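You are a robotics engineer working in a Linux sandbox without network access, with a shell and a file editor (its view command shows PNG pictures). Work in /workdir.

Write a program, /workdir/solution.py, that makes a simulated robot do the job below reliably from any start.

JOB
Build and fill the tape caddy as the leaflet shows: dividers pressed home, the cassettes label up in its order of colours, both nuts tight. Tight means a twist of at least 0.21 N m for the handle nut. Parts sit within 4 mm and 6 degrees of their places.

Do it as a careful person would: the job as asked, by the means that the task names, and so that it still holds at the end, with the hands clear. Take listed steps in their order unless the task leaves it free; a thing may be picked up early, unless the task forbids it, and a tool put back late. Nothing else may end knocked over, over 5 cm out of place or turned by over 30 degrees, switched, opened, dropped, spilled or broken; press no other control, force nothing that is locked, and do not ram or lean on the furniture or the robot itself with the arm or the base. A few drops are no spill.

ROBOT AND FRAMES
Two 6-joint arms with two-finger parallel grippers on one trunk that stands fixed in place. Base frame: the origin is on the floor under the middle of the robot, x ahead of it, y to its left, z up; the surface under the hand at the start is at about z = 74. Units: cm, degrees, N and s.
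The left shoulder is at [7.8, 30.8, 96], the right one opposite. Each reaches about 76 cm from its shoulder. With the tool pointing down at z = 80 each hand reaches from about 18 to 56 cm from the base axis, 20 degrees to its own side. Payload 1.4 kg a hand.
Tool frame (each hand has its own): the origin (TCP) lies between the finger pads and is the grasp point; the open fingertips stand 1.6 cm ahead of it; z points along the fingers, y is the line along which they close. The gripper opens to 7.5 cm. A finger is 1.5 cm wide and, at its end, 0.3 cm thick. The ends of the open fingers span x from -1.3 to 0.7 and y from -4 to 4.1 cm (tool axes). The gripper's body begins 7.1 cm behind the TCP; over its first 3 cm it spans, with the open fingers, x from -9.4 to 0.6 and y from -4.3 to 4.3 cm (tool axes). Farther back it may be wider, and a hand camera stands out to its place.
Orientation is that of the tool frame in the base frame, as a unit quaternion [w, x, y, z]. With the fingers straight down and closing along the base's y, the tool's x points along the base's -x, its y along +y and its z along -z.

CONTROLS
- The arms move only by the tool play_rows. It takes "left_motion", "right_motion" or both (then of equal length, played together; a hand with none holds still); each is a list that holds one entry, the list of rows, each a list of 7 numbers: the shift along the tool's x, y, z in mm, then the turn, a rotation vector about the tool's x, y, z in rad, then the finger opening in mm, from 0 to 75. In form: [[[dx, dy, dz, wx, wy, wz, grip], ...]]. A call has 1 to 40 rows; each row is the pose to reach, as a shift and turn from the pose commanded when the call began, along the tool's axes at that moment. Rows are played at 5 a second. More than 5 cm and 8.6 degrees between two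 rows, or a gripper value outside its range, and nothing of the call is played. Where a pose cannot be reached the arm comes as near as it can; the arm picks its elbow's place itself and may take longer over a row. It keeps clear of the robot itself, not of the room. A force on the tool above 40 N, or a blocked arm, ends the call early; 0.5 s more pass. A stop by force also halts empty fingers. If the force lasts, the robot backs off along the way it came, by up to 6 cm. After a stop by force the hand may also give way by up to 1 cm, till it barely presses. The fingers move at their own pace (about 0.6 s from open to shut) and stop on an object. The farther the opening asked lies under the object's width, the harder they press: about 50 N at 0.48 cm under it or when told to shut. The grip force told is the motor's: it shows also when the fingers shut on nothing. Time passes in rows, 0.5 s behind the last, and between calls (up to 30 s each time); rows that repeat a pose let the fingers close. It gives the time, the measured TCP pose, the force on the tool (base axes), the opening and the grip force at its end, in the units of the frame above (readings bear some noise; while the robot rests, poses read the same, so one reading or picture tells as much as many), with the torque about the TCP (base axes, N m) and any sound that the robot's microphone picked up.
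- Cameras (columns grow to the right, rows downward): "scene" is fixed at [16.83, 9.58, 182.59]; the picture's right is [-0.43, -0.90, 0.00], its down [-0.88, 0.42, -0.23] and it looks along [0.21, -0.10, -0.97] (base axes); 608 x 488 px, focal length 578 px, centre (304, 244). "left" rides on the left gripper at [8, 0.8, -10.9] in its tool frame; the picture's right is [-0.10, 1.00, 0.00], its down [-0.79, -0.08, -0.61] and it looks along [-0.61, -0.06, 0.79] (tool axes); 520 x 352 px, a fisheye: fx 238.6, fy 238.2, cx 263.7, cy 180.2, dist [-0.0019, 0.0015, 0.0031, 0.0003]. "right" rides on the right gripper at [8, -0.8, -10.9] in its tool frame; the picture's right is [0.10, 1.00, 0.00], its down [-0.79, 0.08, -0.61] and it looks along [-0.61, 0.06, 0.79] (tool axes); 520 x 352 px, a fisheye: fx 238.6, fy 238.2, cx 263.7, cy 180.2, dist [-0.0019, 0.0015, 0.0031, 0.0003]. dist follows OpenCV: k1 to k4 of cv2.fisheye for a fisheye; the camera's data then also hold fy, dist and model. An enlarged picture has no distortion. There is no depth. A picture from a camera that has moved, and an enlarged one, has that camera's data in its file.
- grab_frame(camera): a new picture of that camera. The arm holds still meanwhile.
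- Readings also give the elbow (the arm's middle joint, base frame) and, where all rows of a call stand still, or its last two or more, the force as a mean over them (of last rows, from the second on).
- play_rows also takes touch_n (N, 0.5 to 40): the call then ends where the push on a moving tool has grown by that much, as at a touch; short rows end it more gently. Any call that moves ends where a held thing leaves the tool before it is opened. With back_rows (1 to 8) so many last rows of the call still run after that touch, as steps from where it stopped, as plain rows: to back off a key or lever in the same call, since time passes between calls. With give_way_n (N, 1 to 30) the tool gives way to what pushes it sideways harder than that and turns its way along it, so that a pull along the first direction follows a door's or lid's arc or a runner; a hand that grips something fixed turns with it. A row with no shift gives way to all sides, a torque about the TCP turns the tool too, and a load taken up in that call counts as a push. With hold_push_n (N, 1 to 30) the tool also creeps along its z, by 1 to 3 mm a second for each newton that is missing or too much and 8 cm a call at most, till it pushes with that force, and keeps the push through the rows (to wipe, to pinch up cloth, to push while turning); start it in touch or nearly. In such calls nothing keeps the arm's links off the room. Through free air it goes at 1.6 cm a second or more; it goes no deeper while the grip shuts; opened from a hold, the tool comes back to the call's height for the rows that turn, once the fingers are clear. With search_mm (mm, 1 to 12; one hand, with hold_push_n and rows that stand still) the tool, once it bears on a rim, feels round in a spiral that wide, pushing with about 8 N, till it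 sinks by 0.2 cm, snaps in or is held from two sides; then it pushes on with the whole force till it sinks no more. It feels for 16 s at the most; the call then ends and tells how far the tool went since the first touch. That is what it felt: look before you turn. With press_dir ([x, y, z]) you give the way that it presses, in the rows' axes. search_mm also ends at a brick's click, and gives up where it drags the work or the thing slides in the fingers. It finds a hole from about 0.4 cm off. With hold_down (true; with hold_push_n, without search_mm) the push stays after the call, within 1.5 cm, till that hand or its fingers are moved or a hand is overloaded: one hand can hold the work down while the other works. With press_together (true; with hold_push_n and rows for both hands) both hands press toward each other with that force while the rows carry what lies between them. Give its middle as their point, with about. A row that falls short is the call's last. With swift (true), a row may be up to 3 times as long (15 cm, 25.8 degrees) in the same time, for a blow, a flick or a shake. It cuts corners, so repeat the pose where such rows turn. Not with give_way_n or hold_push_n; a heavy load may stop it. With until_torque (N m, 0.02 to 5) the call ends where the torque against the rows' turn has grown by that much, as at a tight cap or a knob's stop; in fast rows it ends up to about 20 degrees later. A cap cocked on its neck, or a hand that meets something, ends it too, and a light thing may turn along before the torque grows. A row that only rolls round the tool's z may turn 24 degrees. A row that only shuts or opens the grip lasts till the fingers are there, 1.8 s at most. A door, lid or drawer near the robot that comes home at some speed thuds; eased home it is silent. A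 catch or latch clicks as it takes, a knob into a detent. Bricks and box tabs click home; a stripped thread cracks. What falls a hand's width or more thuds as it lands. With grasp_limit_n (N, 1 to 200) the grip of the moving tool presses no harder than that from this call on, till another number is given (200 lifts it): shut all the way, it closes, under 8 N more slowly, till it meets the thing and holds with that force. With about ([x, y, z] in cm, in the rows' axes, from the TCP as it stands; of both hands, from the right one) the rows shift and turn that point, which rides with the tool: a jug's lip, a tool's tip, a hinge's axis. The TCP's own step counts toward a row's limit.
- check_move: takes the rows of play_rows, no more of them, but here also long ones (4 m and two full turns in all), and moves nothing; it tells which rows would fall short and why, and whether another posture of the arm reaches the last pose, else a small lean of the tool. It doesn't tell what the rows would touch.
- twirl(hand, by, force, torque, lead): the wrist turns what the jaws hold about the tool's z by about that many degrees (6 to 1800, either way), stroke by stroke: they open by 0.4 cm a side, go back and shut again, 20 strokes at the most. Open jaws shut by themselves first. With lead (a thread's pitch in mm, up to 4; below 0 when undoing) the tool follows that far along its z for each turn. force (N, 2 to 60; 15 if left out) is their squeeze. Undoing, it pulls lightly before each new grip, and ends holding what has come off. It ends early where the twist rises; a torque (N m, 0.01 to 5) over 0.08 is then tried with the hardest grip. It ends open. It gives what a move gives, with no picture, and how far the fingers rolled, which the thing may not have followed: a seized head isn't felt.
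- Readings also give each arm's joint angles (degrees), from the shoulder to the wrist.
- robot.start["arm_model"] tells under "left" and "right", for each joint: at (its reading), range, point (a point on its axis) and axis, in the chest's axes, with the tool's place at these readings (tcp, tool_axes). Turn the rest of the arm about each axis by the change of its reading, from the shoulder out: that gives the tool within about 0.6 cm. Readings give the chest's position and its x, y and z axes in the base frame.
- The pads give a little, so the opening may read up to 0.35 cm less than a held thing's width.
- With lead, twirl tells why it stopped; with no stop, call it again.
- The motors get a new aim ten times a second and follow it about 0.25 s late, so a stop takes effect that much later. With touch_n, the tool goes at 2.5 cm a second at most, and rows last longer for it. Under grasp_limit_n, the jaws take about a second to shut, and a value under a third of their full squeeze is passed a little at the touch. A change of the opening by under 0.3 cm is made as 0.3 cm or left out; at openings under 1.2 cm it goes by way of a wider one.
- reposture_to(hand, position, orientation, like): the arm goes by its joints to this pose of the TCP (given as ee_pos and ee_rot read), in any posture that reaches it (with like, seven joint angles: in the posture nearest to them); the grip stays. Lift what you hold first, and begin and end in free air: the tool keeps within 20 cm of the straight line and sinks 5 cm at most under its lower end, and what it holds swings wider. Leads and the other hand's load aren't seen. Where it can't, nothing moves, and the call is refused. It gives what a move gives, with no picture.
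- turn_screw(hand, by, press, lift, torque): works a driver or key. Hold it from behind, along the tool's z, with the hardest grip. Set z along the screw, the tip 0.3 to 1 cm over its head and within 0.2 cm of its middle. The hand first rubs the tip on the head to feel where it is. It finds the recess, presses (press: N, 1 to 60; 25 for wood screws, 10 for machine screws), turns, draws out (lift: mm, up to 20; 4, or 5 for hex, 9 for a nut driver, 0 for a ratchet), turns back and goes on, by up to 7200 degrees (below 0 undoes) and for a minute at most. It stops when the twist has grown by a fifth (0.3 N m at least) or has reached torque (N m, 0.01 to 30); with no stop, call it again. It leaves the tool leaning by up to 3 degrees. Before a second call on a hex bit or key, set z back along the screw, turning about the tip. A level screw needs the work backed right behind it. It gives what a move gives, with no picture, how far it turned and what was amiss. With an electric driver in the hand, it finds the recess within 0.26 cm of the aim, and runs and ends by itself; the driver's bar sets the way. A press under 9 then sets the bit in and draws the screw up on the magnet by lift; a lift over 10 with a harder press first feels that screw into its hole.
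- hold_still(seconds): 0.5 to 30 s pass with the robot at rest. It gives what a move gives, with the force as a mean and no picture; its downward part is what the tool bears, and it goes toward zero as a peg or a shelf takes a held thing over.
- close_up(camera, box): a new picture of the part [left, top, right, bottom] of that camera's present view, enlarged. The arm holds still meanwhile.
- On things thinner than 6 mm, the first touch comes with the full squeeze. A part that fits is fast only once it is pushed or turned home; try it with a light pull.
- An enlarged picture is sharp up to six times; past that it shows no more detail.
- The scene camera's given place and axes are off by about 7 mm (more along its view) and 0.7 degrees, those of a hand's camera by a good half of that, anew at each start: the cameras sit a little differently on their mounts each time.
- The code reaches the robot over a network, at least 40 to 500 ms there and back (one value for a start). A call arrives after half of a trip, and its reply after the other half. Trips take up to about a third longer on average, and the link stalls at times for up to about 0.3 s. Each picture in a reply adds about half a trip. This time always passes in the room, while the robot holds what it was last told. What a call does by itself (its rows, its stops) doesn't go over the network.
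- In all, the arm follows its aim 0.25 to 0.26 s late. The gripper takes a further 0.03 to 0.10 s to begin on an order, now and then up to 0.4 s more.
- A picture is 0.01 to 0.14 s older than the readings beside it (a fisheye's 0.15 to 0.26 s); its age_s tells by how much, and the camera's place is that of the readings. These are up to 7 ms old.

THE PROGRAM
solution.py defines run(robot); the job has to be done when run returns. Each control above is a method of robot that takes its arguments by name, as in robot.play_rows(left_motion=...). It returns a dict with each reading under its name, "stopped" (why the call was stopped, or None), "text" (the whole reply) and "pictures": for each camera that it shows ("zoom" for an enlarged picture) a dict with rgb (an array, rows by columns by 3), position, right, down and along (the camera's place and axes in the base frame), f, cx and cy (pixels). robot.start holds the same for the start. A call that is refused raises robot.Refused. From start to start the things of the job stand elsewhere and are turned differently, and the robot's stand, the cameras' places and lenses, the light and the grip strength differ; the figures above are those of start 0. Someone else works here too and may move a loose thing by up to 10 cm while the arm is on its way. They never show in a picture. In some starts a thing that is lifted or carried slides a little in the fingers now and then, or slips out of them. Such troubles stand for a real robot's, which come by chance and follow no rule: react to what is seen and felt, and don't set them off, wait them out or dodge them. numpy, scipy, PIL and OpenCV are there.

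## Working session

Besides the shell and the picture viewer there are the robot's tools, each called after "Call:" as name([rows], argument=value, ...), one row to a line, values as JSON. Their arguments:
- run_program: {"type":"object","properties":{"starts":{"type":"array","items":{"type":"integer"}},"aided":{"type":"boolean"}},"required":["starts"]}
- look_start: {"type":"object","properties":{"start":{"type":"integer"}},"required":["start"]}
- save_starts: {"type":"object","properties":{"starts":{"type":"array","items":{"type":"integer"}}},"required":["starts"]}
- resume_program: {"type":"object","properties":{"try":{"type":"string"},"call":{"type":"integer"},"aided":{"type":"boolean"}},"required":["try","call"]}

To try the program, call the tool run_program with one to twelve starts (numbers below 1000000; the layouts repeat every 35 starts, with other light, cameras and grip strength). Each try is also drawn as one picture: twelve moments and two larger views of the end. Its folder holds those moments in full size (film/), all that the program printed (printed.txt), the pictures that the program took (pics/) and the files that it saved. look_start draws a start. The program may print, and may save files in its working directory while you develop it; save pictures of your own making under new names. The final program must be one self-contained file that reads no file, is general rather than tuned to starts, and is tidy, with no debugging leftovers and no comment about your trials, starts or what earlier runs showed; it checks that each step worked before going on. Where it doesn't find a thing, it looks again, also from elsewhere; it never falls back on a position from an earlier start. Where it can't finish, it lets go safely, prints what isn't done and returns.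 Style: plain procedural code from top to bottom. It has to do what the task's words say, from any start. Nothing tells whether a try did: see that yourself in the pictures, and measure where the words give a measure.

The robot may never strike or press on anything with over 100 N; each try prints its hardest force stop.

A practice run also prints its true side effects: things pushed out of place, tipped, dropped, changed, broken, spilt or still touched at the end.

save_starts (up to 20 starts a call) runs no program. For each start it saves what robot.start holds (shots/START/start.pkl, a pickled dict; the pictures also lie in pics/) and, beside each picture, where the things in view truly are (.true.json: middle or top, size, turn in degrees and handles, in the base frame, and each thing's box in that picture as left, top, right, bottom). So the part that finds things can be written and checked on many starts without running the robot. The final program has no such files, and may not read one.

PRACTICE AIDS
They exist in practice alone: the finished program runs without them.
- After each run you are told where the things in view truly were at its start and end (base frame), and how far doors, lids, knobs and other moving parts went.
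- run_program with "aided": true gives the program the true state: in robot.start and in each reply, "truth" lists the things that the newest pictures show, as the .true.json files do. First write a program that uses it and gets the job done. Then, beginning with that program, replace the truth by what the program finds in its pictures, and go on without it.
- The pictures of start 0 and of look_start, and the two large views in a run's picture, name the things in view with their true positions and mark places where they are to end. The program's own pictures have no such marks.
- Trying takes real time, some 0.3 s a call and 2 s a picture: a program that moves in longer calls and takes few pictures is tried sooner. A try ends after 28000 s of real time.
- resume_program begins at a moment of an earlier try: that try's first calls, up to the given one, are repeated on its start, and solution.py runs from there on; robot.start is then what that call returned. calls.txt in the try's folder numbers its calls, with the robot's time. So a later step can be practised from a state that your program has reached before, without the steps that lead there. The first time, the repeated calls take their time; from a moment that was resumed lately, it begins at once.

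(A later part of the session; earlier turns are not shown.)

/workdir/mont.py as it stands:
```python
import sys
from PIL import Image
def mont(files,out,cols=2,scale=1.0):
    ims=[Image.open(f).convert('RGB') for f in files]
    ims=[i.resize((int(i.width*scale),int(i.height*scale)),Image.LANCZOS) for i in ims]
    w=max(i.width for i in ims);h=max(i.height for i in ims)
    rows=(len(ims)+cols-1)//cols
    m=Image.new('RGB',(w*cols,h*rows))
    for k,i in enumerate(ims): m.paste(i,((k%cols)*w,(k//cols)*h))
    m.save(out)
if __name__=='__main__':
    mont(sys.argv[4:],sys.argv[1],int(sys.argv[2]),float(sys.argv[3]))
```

```bash
cd /workdir && cat src/find.py; cat src/parts.py | sed -n 1,100p
```

```text
# ---------------------------------------------------------------- finding things

# Colours against the table's own: log(red / green), log(blue / green) and log(green), each with its spread.
TONE = dict(table=((0, 0, -0.15), (0.09, 0.075, 0.75)), pale=((0.45, -0.28, 0.18), (0.09, 0.13, 0.36)),
            brown=((0.53, -0.16, -0.5), (0.14, 0.13, 0.42)), shade=((0.47, -0.28, -0.75), (0.2, 0.2, 0.85)),
            brass=((0.55, -1.05, -0.1), (0.25, 0.55, 0.8)), white=((0.28, 0.0, 0.3), (0.09, 0.1, 0.55)),
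            cap=((-0.1, 0.5, -0.5), (0.25, 0.22, 0.8)), green=((-0.27, -0.5, 0.0), (0.22, 0.22, 0.7)),
            red=((1.25, -0.1, -0.7), (0.4, 0.2, 0.8)), blue=((-0.1, 0.5, -0.25), (0.22, 0.2, 0.7)),
            yellow=((0.37, -1.0, 0.35), (0.12, 0.5, 0.6)), purple=((0.58, 0.58, -0.5), (0.22, 0.25, 0.7)),
            orange=((0.77, -0.68, 0.0), (0.18, 0.3, 0.6)), black=((0.28, 0.0, -0.8), (0.13, 0.13, 0.5)))
TONE.update(dict.fromkeys(("tray", "sticker", "steel"), ((0.28, 0.0, -0.2), (0.14, 0.14, 1.3))),
            gleam=((0.35, -0.12, 0.6), (0.12, 0.25, 0.35)), bleached=((0.29, -0.19, 0.32), (0.11, 0.1, 0.22)),
            plate=((0.54, -0.18, -0.6), (0.3, 0.33, 1.0)), flank=((0.47, -0.28, -0.95), (0.3, 0.28, 0.75)))
# The colours of a thing's top and those of its sides.
LOOKS = dict(base=("brown", "shade"), divider=("pale bleached", "shade"), handle=("pale bleached", "shade"),
             upright=("brown", "shade"), nut=("brass gleam", "brass"), bottle=("cap", "white"),
             leaflet=("white", "white"), rack=(" ".join(COLOURS[:6]), "tray"))
LEVEL, ASKEW = 0.03, 6.0


def pixel_grid(pic, step):
    h, w = pic["rgb"].shape[:2]
    return np.stack(np.meshgrid(np.arange(0.0, w, step), np.arange(0.0, h, step)), -1)


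def on_plane(pic, uv, z):
    """Where the rays of pixels meet the level plane at height z; far away for those that never do."""
    C = where(pic["camera"] + " camera")
    d = rays(pic, uv) @ C[:3, :3].T
    return C[:3, 3] + d * ((z - C[2, 3]) / np.minimum(d[..., 2], -1e-3))[..., None]


def tones(pic):
    """The picture's colours against the table's, which takes out the camera's brightness and colour cast."""
    if "tones" not in pic:
        rgb, P = smooth(pic, 0.8)[::4, ::4], on_plane(pic, pixel_grid(pic, 4), TABLE)
        r, g, b = np.moveaxis(rgb, -1, 0)
        table = (np.abs(P[..., 0] - 52) < 30) & (np.abs(P[..., 1]) < 55) & (g > 1.15 * r) & (b > r) & (g > 50)
        if table.mean() > 0.12 or pic["camera"] + " tint" not in ROOM:
            ROOM[pic["camera"] + " tint"] = np.median(rgb[table], 0) if table.any() else np.array(PAINT["table"])
        L = np.log((smooth(pic, 0.8) + 6) / (ROOM[pic["camera"] + " tint"] + 6)).astype(np.float32)
        pic["tones"] = np.stack([L[..., 0] - L[..., 1], L[..., 2] - L[..., 1], L[..., 1]], -1)
    return pic["tones"]


def likeness(tone, paint):
    """From 1 for the paint's own colour down to 0."""
    centre, spread = np.array(TONE[paint], np.float32)
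    miss = np.sum(((tone - centre) / spread) ** 2, -1)
    if paint == "plate":  # In any light, brown wood that faces up is rosier than all other wood.
        miss += (np.minimum(tone[..., 0] + tone[..., 1] - 0.37, 0) / 0.075) ** 2
    return 1 / (1 + miss ** 3 / 3)


def map_table(pic):
    """Widen the known outline of the table by what a picture shows of it. Tells whether it shows any."""
    bare = (likeness(tones(pic), "table") > 0.6) & (tones(pic)[..., 2] > -0.5)
    bare = cv2.morphologyEx(bare.astype(np.uint8), cv2.MORPH_OPEN, np.ones((7, 7)))[::3, ::3] > 0
    P = on_plane(pic, pixel_grid(pic, 3)[bare], TABLE)[:, :2]
    P = P[(np.abs(P[:, 0] - 62) < 48) & (np.abs(P[:, 1]) < 80)]
    if len(P) > 100:
        outer = ConvexHull(np.vstack([P, ROOM["outline"]]))
        ROOM["outline"], ROOM["sides"] = outer.points[outer.vertices], outer.equations
    return len(P) > 100


def table_margin(P):
    """How far points lie inside the table's outline, in front of or beside the leaflet and within reach."""
    margin = -(P[..., :2] @ ROOM["sides"][:, :2].T + ROOM["sides"][:, 2]).max(-1)
    if "leaflet" in THING:
        T = where("leaflet")
        back, aside = np.moveaxis((P[..., :2] - T[:2, 3]) @ unit(T[:2, :2].T).T, -1, 0)
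        away = np.min([np.linalg.norm((P - ARM[hand]["foot"])[..., :2], axis=-1) for hand in HANDS], 0)
        margin = np.min([margin, np.maximum(-7.5 - back, np.abs(aside) - 22), 80 - away], 0)
    return margin


def evidence(pic, kind, colour):
    """Three maps. For a thing's top and for its sides: up to 1 where a pixel has their colour and nothing known
    explains it, down to -1 where it shows something else that is known. The third has the distance to that.
    With the colour None, any colour will do."""
    tone, grid = tones(pic), pixel_grid(pic, 4)
    solids = [(T, s) for T, s in surroundings(pic) if s["paint"] != "pale" or s["kind"] == "box"]
    depth, index, normal = cast(0 * UP, rays(pic, grid).reshape(-1, 3), solids)
    paints = np.array([s["paint"] if s["paint"] in TONE else "" for _, s in solids] + ["table"])[index]
    paints[np.isin(paints, ("pale", "brown")) & (normal @ pic["up"] < 0.3)] = "flank"
    paints, depth = paints.reshape(grid.shape[:2]), depth.reshape(grid.shape[:2])
    beyond = (paints == "table") & (table_margin(on_plane(pic, grid, TABLE + 1)) < -3)
    off = ~in_view(pic, grid, -2) | beyond & (kind != "leaflet")

    def enlarge(cells, grow):
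        cells = cv2.dilate(cells.astype(np.float32), np.ones((grow, grow)))
        return cv2.resize(cells, tone.shape[1::-1], interpolation=cv2.INTER_NEAREST)

    def like(names):
        return np.max([likeness(tone + np.float32([0, 0, dimmed]), paint) for paint in names.split()
                       for dimmed in (0, 0.6)[:1 + (paint in COLOURS)]], 0)

    known, plate = like("table"), like("plate") * enlarge(paints == "brown", 4)
    for paint in set(paints.flat) - {"", "table", "brown"}:
        known = np.maximum(known, like(paint + " shade" * (paint == "pale")) * enlarge(paints == paint, 4))
    known = np.maximum(known, plate)
    top, side = map(like, LOOKS.get(kind, (colour or "sticker", "sticker")))
    motley = dict(rack=0.8, cassette=0.45).get(kind, 0) * (1 - like("pale bleached brown")) if colour else 0.7
    top = np.maximum(top, motley * (1 - known))
    blank = enlarge(off | (paints == ""), 2) > 0
    maps = [np.where(blank, 0, own - known - 0.2 * (1 - own) * (1 - known))
            for own in (top, np.maximum(side * (1 - plate), 0.85 * top))] + [enlarge(np.minimum(depth, 999), 2)]
    return np.pad(np.stack(maps, -1), ((1, 1), (1, 1), (0, 0))).astype(np.float32)


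@lru_cache(None)
def skin(kind):
    """Points on a thing's surface, each with its normal times the area it stands for."""
    solids = dict(bottle=part_shape("bottle")[::2], rack=part_shape("rack")[:1] + [
        box(RACK_SLOTS[3], [21.5, 10.9, 6.9], "mixed")]).get(kind, part_shape(kind, "mixed")[:1])
    points, normals = [], []
    for s in solids:
        half = s["half"]
        cell = np.sqrt(half @ np.roll(half, 1) * 8 / 150)
        for i in range(3):
            counts = np.where(np.arange(3) == i, 1, np.clip(np.round(2 * half / cell), 2, 26)).astype(int)
            P = np.stack(np.meshgrid(*[(np.arange(n) + 0.5) / n * 2 - 1 for n in counts]), -1).reshape(-1, 3)
            for sign in (-1, 1):
                P[:, i] = sign
                Q, N = P.copy(), np.tile(sign * np.eye(3)[i] * 4 * half.prod() / half[i] / len(P), (len(P), 1))
                if s["kind"] == "cone":
                    Q[:, :2] = unit(P[:, :2]) * np.abs(P[:, :2]).max(1, keepdims=True)
                    N = 0.8 * (N if i == 2 else Q * [1, 1, 0] * np.linalg.norm(N[0]))
                points.append(apply(s["T"], Q * half))
                normals.append(N)
    return np.vstack(points), np.vstack(normals)


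def stances(kind):
    """The ways a thing may be found resting on the table, one for each that looks different."""
    if kind == "base":
        return [shift(TABLE * UP)]
    if kind == "leaflet":
        return [pose(rot([0, 30 * DEG, 0]), (TABLE + 13.15) * UP)]
    turns = dict(divider=[(0, 90, 0), (0, 0, 0), (90, 0, 0)], upright=[(0, 0, 0), (0, 90, 0), (90, 0, 0)],
                 cassette=[(0, 90, 0), (0, 0, 0), (90, 0, 0)], handle=[(0, 0, 0), (90, 0, 0)],
                 bottle=[(0, 0, 0), (90, 0, 0)], nut=[(0, 0, 0), (90, 0, 0)]).get(kind, [(0, 0, 0)])
    turns = [rot(np.radians(turn)) for turn in turns]
    return [pose(R, UP * (TABLE + np.abs(R[2]) @ SIZE[kind] / 2)) for R in turns]


def explained(pic, maps, kind, T):
    """For poses of a thing: the area of the picture that it would explain there, and all that it covers."""
    (points, normals), C = skin(kind), where(pic["camera"] + " camera")
    _, y, z = np.abs(points).T
    top = dict(bottle=points[:, 2] > 2.3, cassette=(y > 4.5) | (z > 2.6) & ((z < 3.4) | (y > 3.2))).get(
        kind, T[:, 2, :3] @ unit(normals).T > 0.45)
    nearness, T = (C[2, 3] - TABLE) / np.maximum(C[2, 3] - T[:, 2:3, 3], 5), inv(C) @ T
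    turn = np.swapaxes(T[:, :3, :3], 1, 2)
    P = points @ turn + T[:, None, :3, 3]
    dist, values = np.linalg.norm(P, axis=-1), pick_pixels(maps, project(pic, P) + 1)
    area = np.maximum(-np.sum(P * (normals @ turn), -1), 0) / dist * nearness ** 2
    return np.sum(area * (dist < values[..., 2] + 0.5) * np.where(top, values[..., 0], values[..., 1]), 1), area.sum(1)


def relief(near):
    """A function that lets poses of a part come down on the known things round a point."""
    steps = np.arange(-30, 30, 0.3)
    sky = np.stack([*np.meshgrid(near[0] + steps, near[1] + steps), np.full((200, 200), TABLE + 20)], -1).reshape(-1, 3)
    solids = [pair for name, thing in THING.items() if name != "leaflet" and PARENT[name] not in HANDS
              for pair in spread_out(thing["shape"], where(name))]
    heights = np.maximum(20 - cast(sky, np.tile(-UP, (len(sky), 1)), solids)[0], 0).reshape(200, 200)
    heights = cv2.erode(heights.astype(np.float32), np.ones((3, 3)))

    def come_down(kind, T):
        P = place_balls(T, part_balls(kind))[..., :3]
        return up((TABLE + pick_pixels(heights, (P[..., :2] - near[:2] + 30) / 0.3) - P[..., 2]).max(1)) @ T

    return come_down


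def climb(pic, maps, kind, T, come_down=None):
    """Improve a guess by trial, on its level or else lying anyhow, on dowels or in a slot too.
    Gives the area explained, its share and the pose."""
    size = np.abs(skin(kind)[0]).max()
    for width in np.geomspace(1, 0.1, 20 if come_down else 10):
        d = width * RANDOM.standard_normal((70, 6)) * np.repeat([0.25 * size ** 0.8, 0.5 / size ** 0.4], 3)
        d[:, 2:5] *= bool(come_down)
        d[0] = 0
        tries = pose(Rotation.from_rotvec(d[:, 3:]).as_matrix() @ T[:3, :3], T[:3, 3] + d[:, :3])
        if come_down:
            resting = come_down(kind, tries)[:, 2, 3]
            tries[:, 2, 3] = np.clip(tries[:, 2, 3], resting - 1.5 * (kind == "cassette"), resting + 1.1)
        gain, area = explained(pic, maps, kind, tries)
        T = tries[np.argmax(gain)]
    return gain.max(), gain.max() / area[np.argmax(gain)], T


def over_base(T):
    return "base" in THING and (np.abs((inv(where("base")) @ T)[:2, 3]) < np.array(SIZE["base"][:2]) / 2).all()


def vacant(point):
    """Whether a point lies over the table and is no known part's middle."""
    parts = [where(name)[:3, 3] for name in THING if name not in FIXTURES]
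    return table_margin(point) > -0.5 and all(np.linalg.norm(middle - point) > 1.2 for middle in parts)


def seat_poses(kind):
    """The poses of a part that has fallen into a seat or a slot, or is caught on its dowels or with one end on
    its rim."""
    proud = dict(divider=(0.3, 1.1), upright=(0, 1.1)).get(kind, [0])
    poses = [where("base") @ shift([x, 0, SEAT[kind] + z]) for x in SEATS_AT[kind] for z in proud]
    for side in (-1, 0, 1) * (kind == "cassette"):
        caught = pose(rot([10.5 * side * DEG, 0, 0]), np.array([0, 1.1 * side, 1.05 * abs(side)]))
        poses += [where("rack") @ shift(slot) @ caught for slot in RACK_SLOTS]
    return np.array(poses)


def guesses(pic, kind, colour, near=None, reach=np.inf, count=4, fallen=False):
    """The poses at which a thing of this kind best explains what is unexplained in a picture, best first, each with
    the degrees by which it may lean. A fallen thing may also lie on the base, anyhow on others or in a seat."""
    maps, found = evidence(pic, kind, colour), []
    seeds = np.argwhere(cv2.blur(maps[1:-1, 1:-1, 0], (3, 3)) > 0.55)[:, ::-1].astype(float)
    size = np.abs(skin(kind)[0]).max()
    for floor, stance in [(z, T) for z in (0, PLATE)[:1 + fallen] for T in stances(kind)] + [(None, None)] * fallen:
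        if stance is None:
            top = TABLE + RANDOM.uniform(1, 10, len(seeds))
        else:
            top = stance[2, 3] if kind == "leaflet" else floor + apply(stance, skin(kind)[0])[:, 2].max()
        P = on_plane(pic, seeds, top)
        P = P[(table_margin(P) > -2) & (np.linalg.norm(P[:, :2] - (0 if near is None else near[:2]), axis=1) < reach)]
        if floor:
            P = P[(np.abs(apply(inv(where("base")), P)[:, :2]) < np.array(SIZE["base"][:2]) / 2).all(1)]
        if len(P) < 4:
            continue
        P = P[np.unique(np.round(P[:, :2] / min(size / 4, 2.0)), axis=0, return_index=True)[1]]
        P = P[RANDOM.integers(len(P), size=6000 if stance is None else min(60 * len(P), 2400))] * [1, 1, 0]
        T, come_down = shift(P) @ spin(RANDOM.uniform(-1, 1, len(P)) * (0.8 if kind == "leaflet" else np.pi)), None
        if stance is None:
            leans = Rotation.from_rotvec(RANDOM.normal(0, 0.3, (len(P), 3)) * RANDOM.random((len(P), 1))).as_matrix()
            come_down = relief(near)
            T = come_down(kind, T @ pose(leans, 0 * UP) @ pose(np.array(stances(kind))[RANDOM.integers(
                len(stances(kind)), size=len(P)), :3, :3], 0 * UP))
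        else:
            T = up(floor) @ T @ stance
        score = explained(pic, maps, kind, T)[0]
        for k in range(count + 4 * (stance is None)):
            if score.max() > 0:
                best, apart = T[np.argmax(score)], (0.15 if stance is None and k < 4 else 0.8) * size
                score[np.linalg.norm(T[:, :2, 3] - best[:2, 3], axis=1) < apart] = 0
                gain, share, best = climb(pic, maps, kind, best, come_down)
                if stance is None:
                    found.append((0.88 * gain, share, best, ASKEW))
                elif over_base(best) == bool(floor):
                    found.append((gain, share, best, ASKEW / 3 if floor else LEVEL))
    if fallen:
        seats = seat_poses(kind)
        for T, gain, area in zip(seats, *explained(pic, maps, kind, seats)):
            found.append((1.5 * gain, 4 * gain / area, T, ASKEW / 3 if pic["camera"] in HANDS else ASKEW))
    found = [guess for guess in found if guess[1] > (0.15 if fallen else 0.3) and vacant(guess[2][:3, 3])]
    found.sort(key=lambda guess: -guess[0])
    log("guesses", kind, [(round(float(g), 1), round(float(q), 2), T[:3, 3].round(1).tolist(), lean) for g, q, T, lean in found[:4]])
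    return [guess[2:] for guess in found]


def suppose(pic, name, T, lean):
    """Enter a thing at a pose that was guessed from a picture."""
    add_thing(name, T, level_cov(T, 8.0, 25, 1.0 if name == "leaflet" else lean))
    camera, size = pic["camera"] + " camera", THING[name]["shape"][0]["reach"]
    sight = unit(relative(name, camera)[0][:3, 3])
    noise = variances(0.15 + 0.05 * size, 2 + 12 / size + lean)
    noise[:3, :3] += 9.0 * np.outer(sight, sight)
    tie(name, camera, noise)


def find_in(pic, name, by_shape=False):
    """Look for a thing in a picture and check each guess in an enlarged one. Tells whether it was found."""
    kind, colour, fallen, tried = kind_of(name), None if by_shape else name, name in LAST_SEEN, []
    least = dict(base=0.6, rack=0.6, leaflet=0.52, bottle=0.58).get(kind, 0.62 if fallen else 0.7)
    found = guesses(pic, kind, colour, LAST_SEEN[name], 24, fallen=True) if fallen else []
    for T, lean in found + guesses(pic, kind, colour):
        if len(tried) == 4 or any(np.linalg.norm(T[:2, 3] - p) < 2.5 for p in tried):
            continue
        tried.append(T[:2, 3])
        suppose(pic, name, T, lean)
        corners, size = corners_of(name), THING.pop(name)["shape"][0]["reach"]
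        close = snapshot(pic["camera"], corners, 25 if fallen else 10)
        options = guesses(close, kind, colour, T[:3, 3], size + 2, 1, fallen)[:5 if fallen else 2]
        options += [(G @ (FLIP if kind == "nut" else spin(np.pi)), lean) for G, lean in options
                    if kind == "base" or kind == "nut" and fallen]
        options += [(G @ shift([x, 0, 0]), lean) for G, lean in options if kind == "rack" for x in (-1.5, 1.5, -3, 3)]
        marks = []
        for G, lean in options:
            suppose(close, name, G, lean)
            fit = fit_thing(close, name)
            rank = 0 if kind in FIXTURES else len(marks)
            marks.append(fit["share"] * min(fit["count"] / 25, 1) - 0.01 * lean - 0.02 * rank)
        log("marks", name, np.array(marks))
        if marks and max(marks) > least:
            suppose(close, name, *options[np.argmax(marks)])
            believe(fit_thing(close, name))
            read_ends(close, name)
            THING[name]["in sight"] = pic["camera"] == "scene"
            return True
        THING.pop(name, None)
    return False


# ---------------------------------------------------------------- the parts and the robot as solids

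PLATE, RAIL, MIDDLE, PITCH, ROD, ROD_TOP, DOWEL, RECESS = 2.0, 0.9, -2.4, 3.35, 12.025, 15.4, 1.9, 13.7
RODS = [MIDDLE - ROD, MIDDLE + ROD]
COLOURS = ("green", "red", "blue", "yellow", "purple", "orange", "black")
SIZE = dict(divider=(1.4, 6.0, 3.8), upright=(2.0, 5.6, 10.5), cassette=(1.7, 10.9, 6.9), handle=(27.0, 2.6, 1.6),
            nut=(2.9, 2.9, 1.5), bottle=(3.0, 3.0, 7.4), rack=(23.7, 12.4, 2.4), leaflet=(0.2, 41.7, 29.8),
            base=(33.2, 13.2, PLATE))
FIXTURES, ROUND = ("base", "rack", "leaflet"), ("nut", "bottle")
RACK_SLOTS = [np.array([3.3 * (k - 3), 0, 2.85]) for k in range(7)]
PANEL = np.array([-0.11, -10.0, -10.3])


def base_shape():
    shape = [box([0, 0, PLATE / 2], SIZE["base"], "brown", 0.02), hole([RECESS, 0, PLATE], 1.62)]
    shape += [box([MIDDLE, s * 6.1, PLATE + RAIL / 2], [22.0, 1.0, RAIL], "brown", 0.2) for s in (-1, 1)]
    shape += [cone([x, 0, PLATE], 0.38, ROD_TOP - PLATE - 0.1, "steel", edges="sides") for x in RODS]
    shape += [cone([x, 0, ROD_TOP - 0.1], (0.38, 0.3), 0.1, "steel", edges="top") for x in RODS]
    for x in RODS + [MIDDLE + PITCH * (k - 2.5) for k in range(6)]:
        for y in (-DOWEL, DOWEL):
            shape += [cone([x, y, PLATE], 0.3, 0.9, "pale", edges="sides"),
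                      cone([x, y, PLATE + 0.9], (0.3, 0.18), 0.2, "pale", edges="top")]
    return shape


def part_shape(kind, colour=None):
    """A part's solids about its middle; the base has its origin on the table."""
    if kind == "base":
        return base_shape()
    if kind == "divider":
        return [box([0, 0, 0], SIZE[kind], "pale", 0.08)]
    if kind == "upright":
        return [box([0, 0, 0], SIZE[kind], "brown", 0.05), hole([0, 0, 5.25], 0.47), hole([0, 0, -5.25], 0.47)]
    if kind == "handle":
        return [box([0, 0, 0], SIZE[kind], "pale", 0.08)] + [
            hole([x, 0, z], 0.49) for x in (-ROD, ROD) for z in (-0.8, 0.8)]
    if kind == "cassette":
        return [box([0, 0, 0], SIZE[kind], colour, 0.1), box([0, 0, 3.45], [1.14, 6.25, 0.02], "white"),
                box([0, 0, 0.3], [1.72, 9.0, 4.4], "sticker", edges=False)]
    if kind == "nut":
        return [cone([0, 0, -0.25], 1.48, 1.0, "brass"), cone([0, 0, -0.75], 0.9, 0.5, "brass", edges="sides foot"),
                hole([0, 0, 0.75], 0.43), hole([0, 0, -0.75], 0.43)]
    if kind == "bottle":
        return [cone([0, 0, -3.7], 1.51, 5.25, "white", edges="sides foot"),
                cone([0, 0, 1.55], (1.51, 0.9), 0.75, "white", edges=""), cone([0, 0, 2.33], 0.88, 1.37, "cap")]
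    if kind == "leaflet":
        return [box([0, 0, 0], SIZE[kind], "paper"), box(PANEL, [0.02, 17.2, 6.85], "panel")]
    return [box([0, 0, 0], SIZE[kind], "tray", 0.05)] + [
        dict(s, T=shift(slot) @ s["T"]) for slot in RACK_SLOTS for s in part_shape("cassette", "mixed")]


def part_blocks(kind):
    """The boxes (pose, half sizes) that stand for a part when paths are checked."""
    if kind == "leaflet":
        return [(shift([1.5, 0, 0]), np.array([2.2, 21.8, 15.8]))]
    if kind != "base":
        return [(np.eye(4), np.array(SIZE[kind]) / 2)]
    boxes = [([0, 0, 1.0], [16.6, 6.6, 1.0])]
    for s in (-1, 1):
        boxes += [([MIDDLE, s * 6.1, 2.45], [11.0, 0.5, 0.45]), ([MIDDLE, s * DOWEL, 2.55], [ROD + 0.3, 0.3, 0.55]),
                  ([MIDDLE + s * ROD, 0, ROD_TOP / 2], [0.45, 0.45, ROD_TOP / 2])]
    return [(shift(centre), np.array(half)) for centre, half in boxes]


@lru_cache(None)
def part_balls(kind):
    """Points on a part's edges and faces, as balls with no radius."""
    half = np.array(SIZE[kind]) / 2
    grid = np.stack(np.meshgrid(*[np.linspace(-h, h, int(h / 0.55) + 2) for h in half]), -1).reshape(-1, 3)
    grid = grid[np.sum(np.isclose(np.abs(grid), half), 1) >= 2]
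    if kind in ("nut", "bottle"):
        grid[:, :2] = unit(grid[:, :2]) * half[0]
    return np.column_stack([grid, np.zeros(len(grid))])


def kind_of(name):
    return "cassette" if name in COLOURS else name.split()[0]


def add_thing(name, T, cov, parent=None):
    THING[name] = dict(kind=kind_of(name), shape=part_shape(kind_of(name), name), blocks=part_blocks(kind_of(name)))
    set_block(name, T, cov, parent)


FINGER = [(1.6, -0.6, 0.3), (0.9, -1.2, 0.45), (0.2, -1.85, 0.55), (-0.5, -2.4, 0.65), (-1.2, -3.0, 0.78),
          (-2.4, -4.1, 1.3), (-3.6, -5.5, 1.85), (-4.4, -7.2, 2.2), (-4.9, -9.4, 2.5), (-6.7, -9.4, 2.5)]


@lru_cache(64)
def hand_shape(gap, grow=0.15):
    solids = []
    for s in (-1, 1):
        for part in (FINGER[:5], FINGER[4:7], FINGER[6:]):
            solids.append(hull([(x, s * (gap / 2 + t), z) for z, back, thick in part
                                for x in (back, 0.65) for t in (0, thick)], grow))
    solids.append(hull([(x, y, z) for x in (-9.5, 1.0) for y in (-6.3, 6.3) for z in (-6.0, -8.6)], grow))
    solids.append(hull([(x, y, z) for x in (-7.5, -1.3) for y in (-3.2, 3.2) for z in (-8.6, -20)], grow))
    return solids
```

```bash
cd /workdir && ls runs/043_start26/pics/*.png | head -12; python mont.py v/m.jpg 3 0.9 $(ls runs/043_start26/pics/*.png | head -8) $(ls runs/043_start26/pics/*left.png | sed -n 8p)
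```

```text
runs/043_start26/pics/000_left.png
runs/043_start26/pics/000_right.png
runs/043_start26/pics/000_scene.png
runs/043_start26/pics/004_scene.png
runs/043_start26/pics/005_zoom.png
runs/043_start26/pics/006_scene.png
runs/043_start26/pics/009_right.png
runs/043_start26/pics/010_right.png
runs/043_start26/pics/012_left.png
runs/043_start26/pics/015_left.png
runs/043_start26/pics/018_left.png
runs/043_start26/pics/020_left.png
```

View /workdir/v/m.jpg

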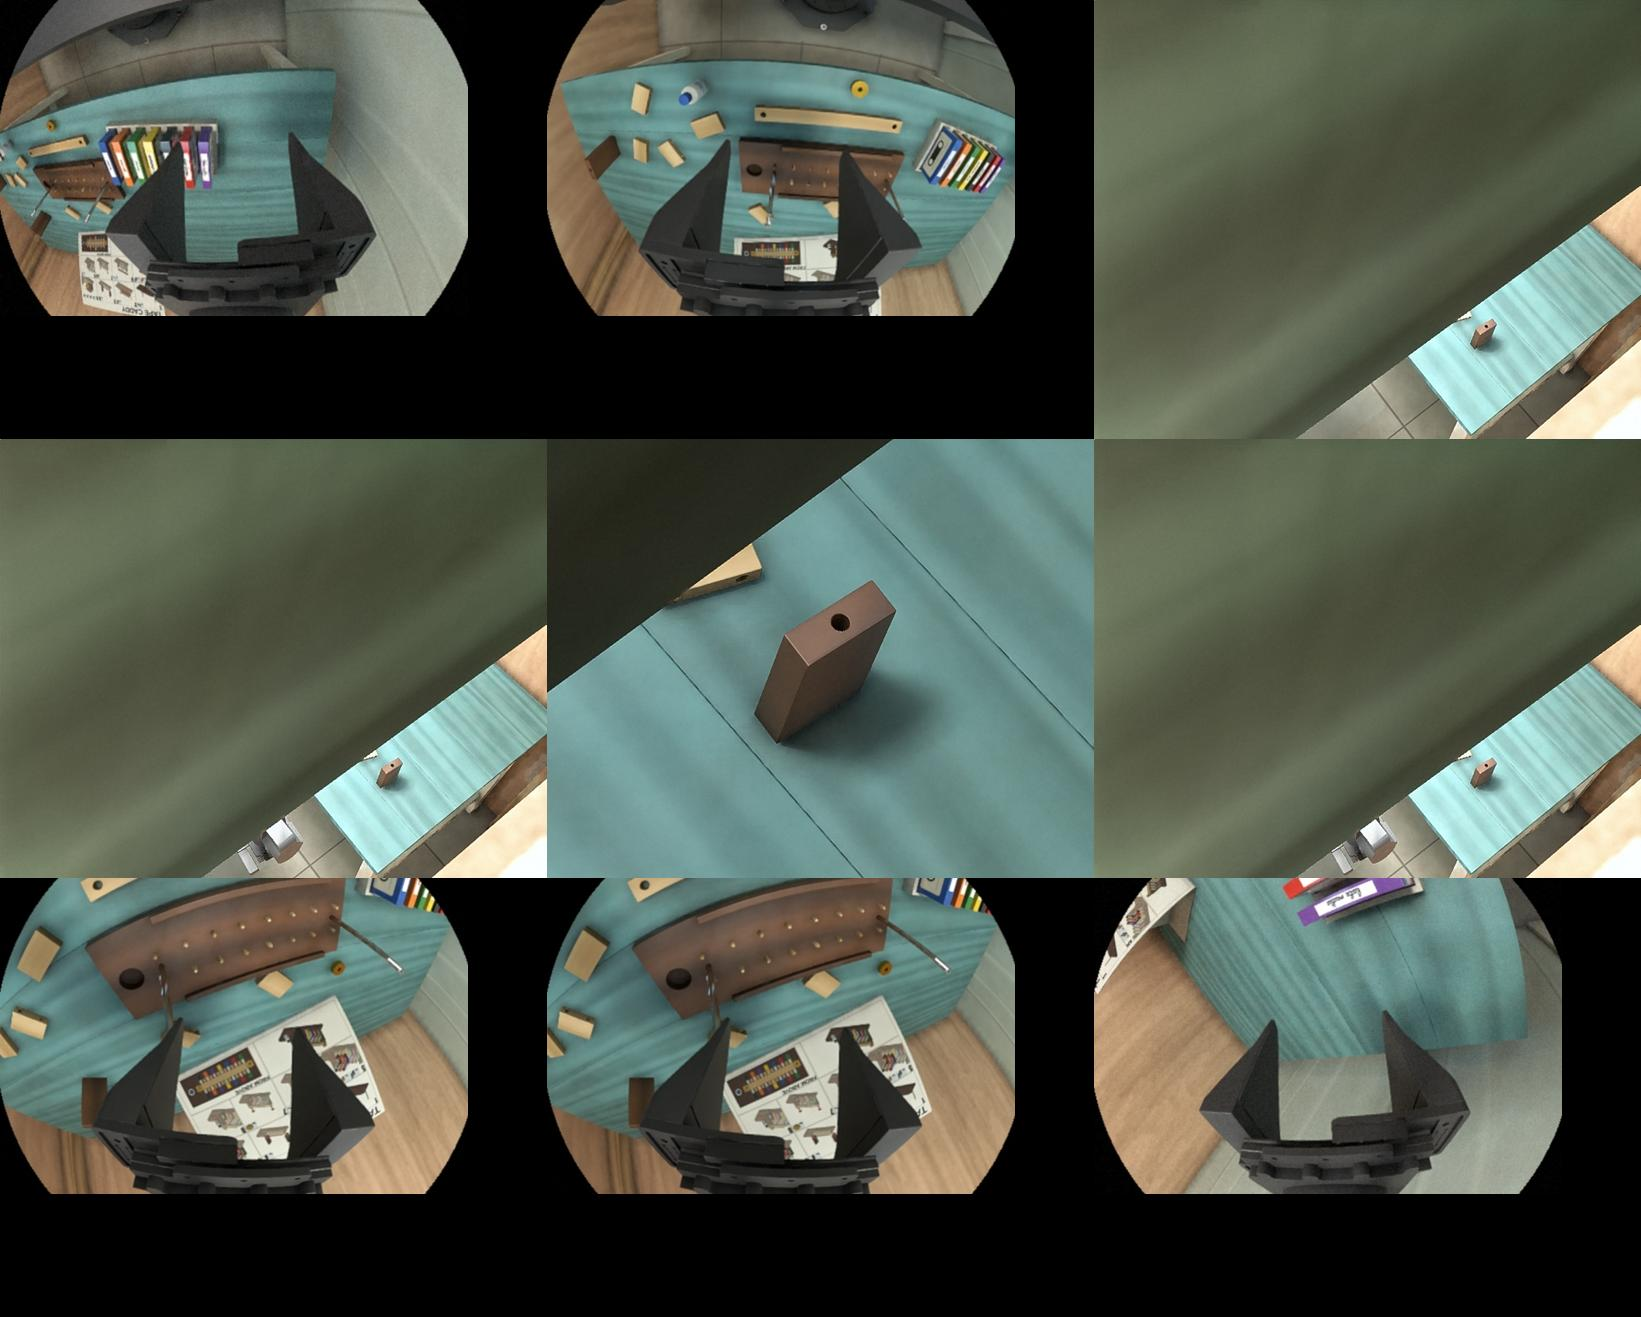

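Call:
save_starts(starts=[61,96,131,166,201,236,1020,1021,1022,1023,1024,1025,1035,1036,1037,1038,1039,1040,1042,1043])

```text
shots/61: start.pkl, pics/000_scene.true.json, pics/000_right.true.json, pics/000_left.true.json
shots/96: start.pkl, pics/000_scene.true.json, pics/000_right.true.json, pics/000_left.true.json
shots/131: start.pkl, pics/000_scene.true.json, pics/000_right.true.json, pics/000_left.true.json
shots/166: start.pkl, pics/000_scene.true.json, pics/000_right.true.json, pics/000_left.true.json
shots/201: start.pkl, pics/000_scene.true.json, pics/000_right.true.json, pics/000_left.true.json
shots/236: start.pkl, pics/000_scene.true.json, pics/000_right.true.json, pics/000_left.true.json
shots/1020: start.pkl, pics/000_scene.true.json, pics/000_right.true.json, pics/000_left.true.json
shots/1021: start.pkl, pics/000_scene.true.json, pics/000_right.true.json, pics/000_left.true.json
shots/1022: start.pkl, pics/000_scene.true.json, pics/000_right.true.json, pics/000_left.true.json
shots/1023: start.pkl, pics/000_scene.true.json, pics/000_right.true.json, pics/000_left.true.json
shots/1024: start.pkl, pics/000_scene.true.json, pics/000_right.true.json, pics/000_left.true.json
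shots/1025: start.pkl, pics/000_scene.true.json, pics/000_right.true.json, pics/000_left.true.json
shots/1035: start.pkl, pics/000_scene.true.json, pics/000_right.true.json, pics/000_left.true.json
shots/1036: start.pkl, pics/000_scene.true.json, pics/000_right.true.json, pics/000_left.true.json
shots/1037: start.pkl, pics/000_scene.true.json, pics/000_right.true.json, pics/000_left.true.json
shots/1038: start.pkl, pics/000_scene.true.json, pics/000_right.true.json, pics/000_left.true.json
shots/1039: start.pkl, pics/000_scene.true.json, pics/000_right.true.json, pics/000_left.true.json
shots/1040: start.pkl, pics/000_scene.true.json, pics/000_right.true.json, pics/000_left.true.json
shots/1042: start.pkl, pics/000_scene.true.json, pics/000_right.true.json, pics/000_left.true.json
shots/1043: start.pkl, pics/000_scene.true.json, pics/000_right.true.json, pics/000_left.true.json
```

```bash
cd /workdir && ls shots | sort -n | tr '\n' ' '; python mont.py v/m.jpg 10 0.28 $(for s in $(ls shots | sort -n); do echo shots/$s/pics/000_scene.png; done)
```

```text
0 1 2 3 4 5 6 7 8 9 10 11 12 13 14 15 16 17 18 19 35 36 37 38 39 40 41 42 43 44 45 46 47 48 49 50 51 52 53 54 61 70 71 72 73 74 75 76 77 78 79 80 81 82 83 84 85 86 87 88 89 96 131 166 201 236 1020 1021 1022 1023 1024 1025 1035 1036 1037 1038 1039 1040 1042 1043 
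```

View /workdir/v/m.jpg

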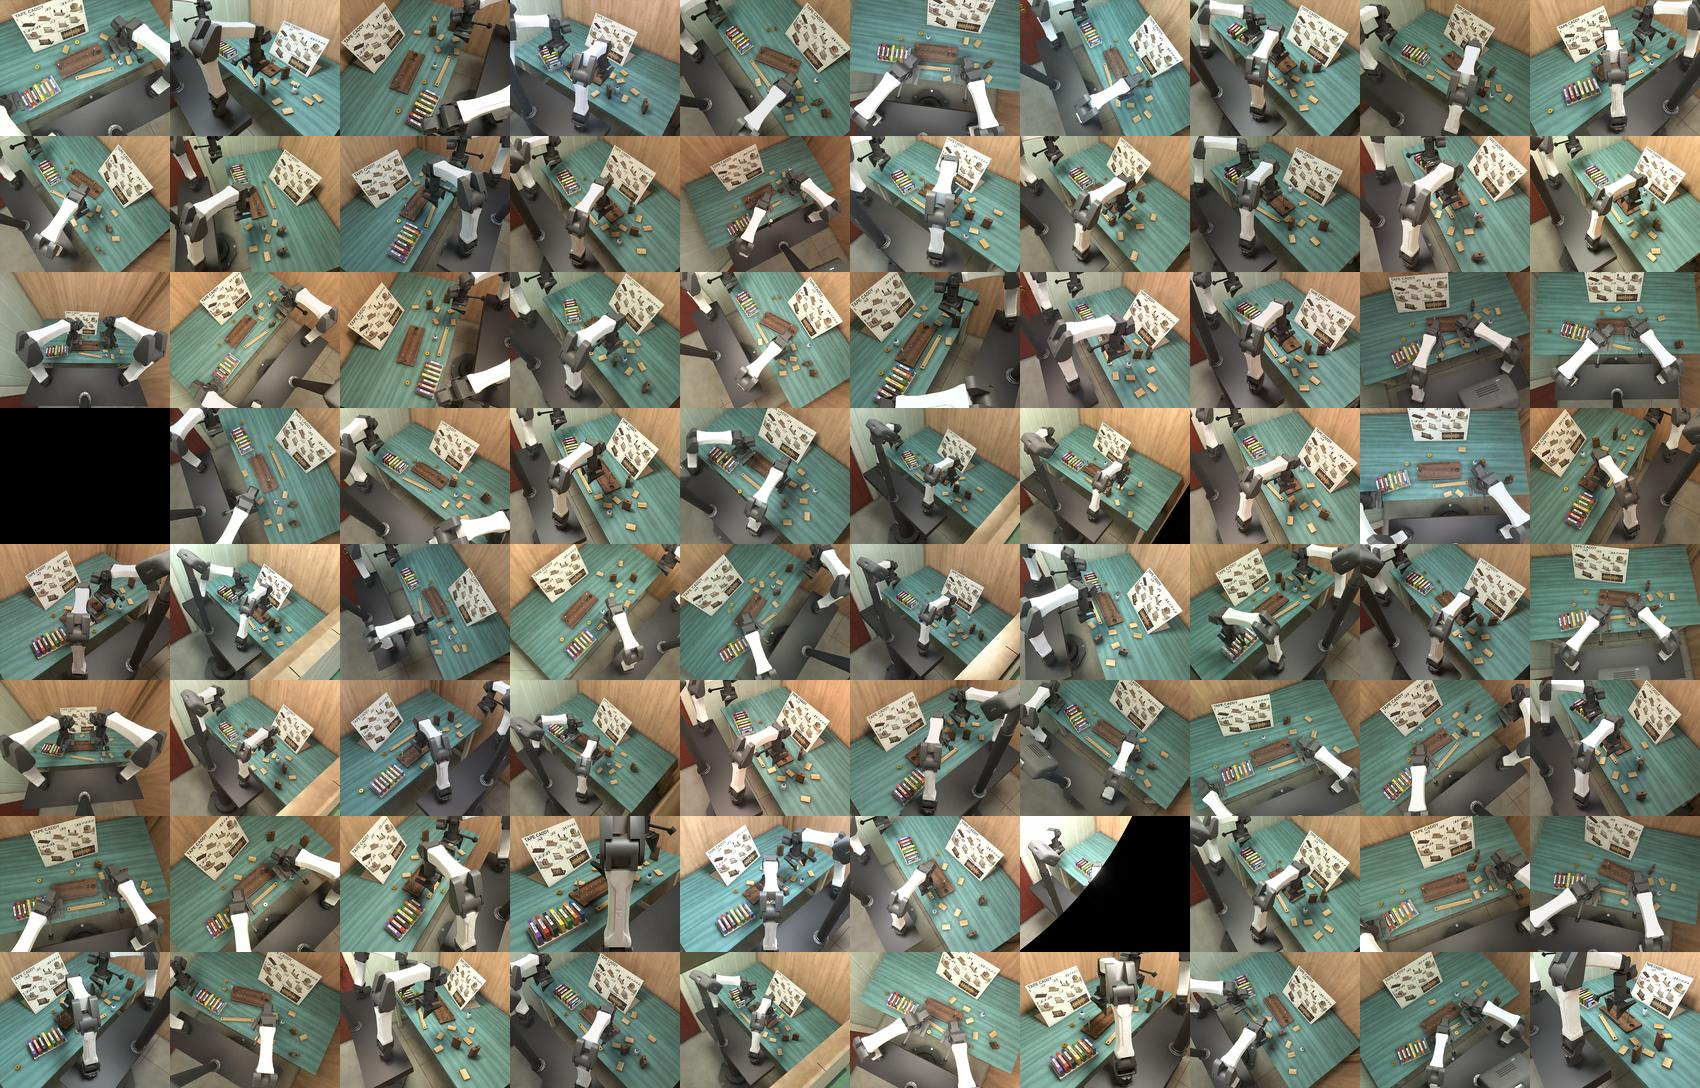

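```bash
cd /workdir && ls runs/043_start26/o00[2-6]*; python mont.py v/m.jpg 3 1 $(ls runs/043_start26/o00[3-6]*.jpg | head -9); cat fb8.py; grep -E "leaflet|ORDER" runs/*start45/log.txt | cut -c1-200 | tail -30
```

```text
runs/043_start26/o0020.jpg
runs/043_start26/o0022.jpg
runs/043_start26/o0024.jpg
runs/043_start26/o0026.jpg
runs/043_start26/o0028.jpg
runs/043_start26/o0029.jpg
runs/043_start26/o0036.jpg
runs/043_start26/o0042.jpg
runs/043_start26/o0046.jpg
runs/043_start26/o0049.jpg
runs/043_start26/o0051.jpg
runs/043_start26/o0054.jpg
runs/043_start26/o0057.jpg
runs/043_start26/o0062.jpg
from fb import *
part=int(sys.argv[1]); dev.log=lambda *w:None
runs=[r for r in sorted(os.listdir('runs')) if r[:3] in('039','040','041')]
for run in runs[part::2]:
    pics=calls_of(run); st=sorted(glob.glob(f'runs/{run}/state*.pkl'))[0]; restore(st)
    ref={n:where(n) for n in LOOSE if n in THING}
    case=dict(pics={n:f for n,f in pics.items() if n<int(st[-8:-4])})
    n,cam,pic,zooms=next(views(case))
    rec=pickle.load(open(f"runs/{run}/rec.pkl",'rb'))
    for h in HANDS:
        r=[r for r in rec if r[0]<=n and r[1]==h]
        if r: note_joints(h,inverse(h,r[-1][5])[0])
    old=[l for l in open(f'runs/{run}/log.txt') if ' marks ' in l and int(l[1:].split()[0])<=n+len(zooms)]
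    THING.clear(); full=adopt(pic,cam); dev.snapshot=emulate(full,zooms); dev.keep=lambda *a:None
    find_missing('scene',LOOSE)
    bad=[(m,where(m)[:3,3].round(1).tolist()) for m in THING if min([np.linalg.norm(where(m)[:3,3]-T[:3,3]) for k,T in ref.items() if kind_of(k)==kind_of(m)],default=9)>0.8]
    print(run,'zooms',len(zooms),'missing',[m for m in LOOSE if m not in THING],'off',bad,flush=True)
runs/035_start45/log.txt:[33 75s 3] guesses leaflet []
runs/035_start45/log.txt:[33 75s 3] marks leaflet []
runs/035_start45/log.txt:[35 79s 4] guesses leaflet []
runs/035_start45/log.txt:[37 82s 4] guesses leaflet []
runs/035_start45/log.txt:[42 98s 4] guesses leaflet []
runs/035_start45/log.txt:[44 105s 5] guesses leaflet []
runs/035_start45/log.txt:[46 110s 5] guesses leaflet []
runs/035_start45/log.txt:[48 113s 5] guesses leaflet [(218.1, 0.37, [27.4, 64.0, 87.2], 0.03)]
runs/035_start45/log.txt:[49 113s 6] guesses leaflet []
runs/035_start45/log.txt:[49 113s 6] marks leaflet []
runs/035_start45/log.txt:[51 117s 6] guesses leaflet []
runs/035_start45/log.txt:[53 120s 6] guesses leaflet []
runs/035_start45/log.txt:[55 124s 6] guesses leaflet [(335.6, 0.36, [86.9, -28.3, 87.2], 0.03)]
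runs/035_start45/log.txt:[56 124s 7] guesses leaflet []
runs/035_start45/log.txt:[56 124s 7] marks leaflet []
runs/035_start45/log.txt:[61 137s 7] guesses leaflet [(796.9, 0.78, [73.7, -14.9, 87.2], 0.03)]
runs/035_start45/log.txt:[62 137s 7] guesses leaflet []
runs/035_start45/log.txt:[62 137s 7] marks leaflet []
runs/035_start45/log.txt:[64 141s 8] guesses leaflet [(199.5, 0.41, [22.9, 48.8, 87.2], 0.03)]
runs/035_start45/log.txt:[65 141s 8] guesses leaflet []
runs/035_start45/log.txt:[65 141s 8] marks leaflet []
runs/035_start45/log.txt:[67 145s 8] guesses leaflet [(458.0, 0.43, [74.2, -13.6, 87.2], 0.03), (434.7, 0.38, [83.0, -22.8, 87.2], 0.03), (398.7, 0.34, [85.9, -28.4, 87.2], 0.03)]
runs/035_start45/log.txt:[68 145s 8] guesses leaflet [(671.9, 0.57, [80.8, -12.3, 87.2], 0.03)]
runs/035_start45/log.txt:[68 145s 8] marks leaflet [0.94]
runs/035_start45/log.txt:[71 156s 9] track right leaflet share 0.802 111 surprise 8.35 [-0.38 -0.37  0.27  0.46 -0.84 -0.69] 
runs/035_start45/log.txt:[71 156s 9] confirm leaflet True
runs/035_start45/log.txt:[125 253s 28] track scene leaflet share 0.2 175 surprise 0.127 [-0.05  0.54 -0.24  0.07  0.06  0.1 ] 
runs/035_start45/log.txt:[127 261s 28] track left leaflet share 0.722 158 surprise 1.22 [ 0.03  0.08  0.24 -0.19 -0.24 -0.01] 
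runs/035_start45/log.txt:[127 261s 28] colours leaflet ['green', 'red', 'blue', 'yellow', 'purple', 'orange', 'black'] [0.38 0.51 0.53 1.2  0.35 1.22 0.34] [4.14 3.59 2.7  2.03 3.2  2.66 2.37]
runs/035_start45/log.txt:[130 268s 28] ORDER ['green', 'red', 'blue', 'yellow', 'purple', 'orange', 'black'] missing []
```

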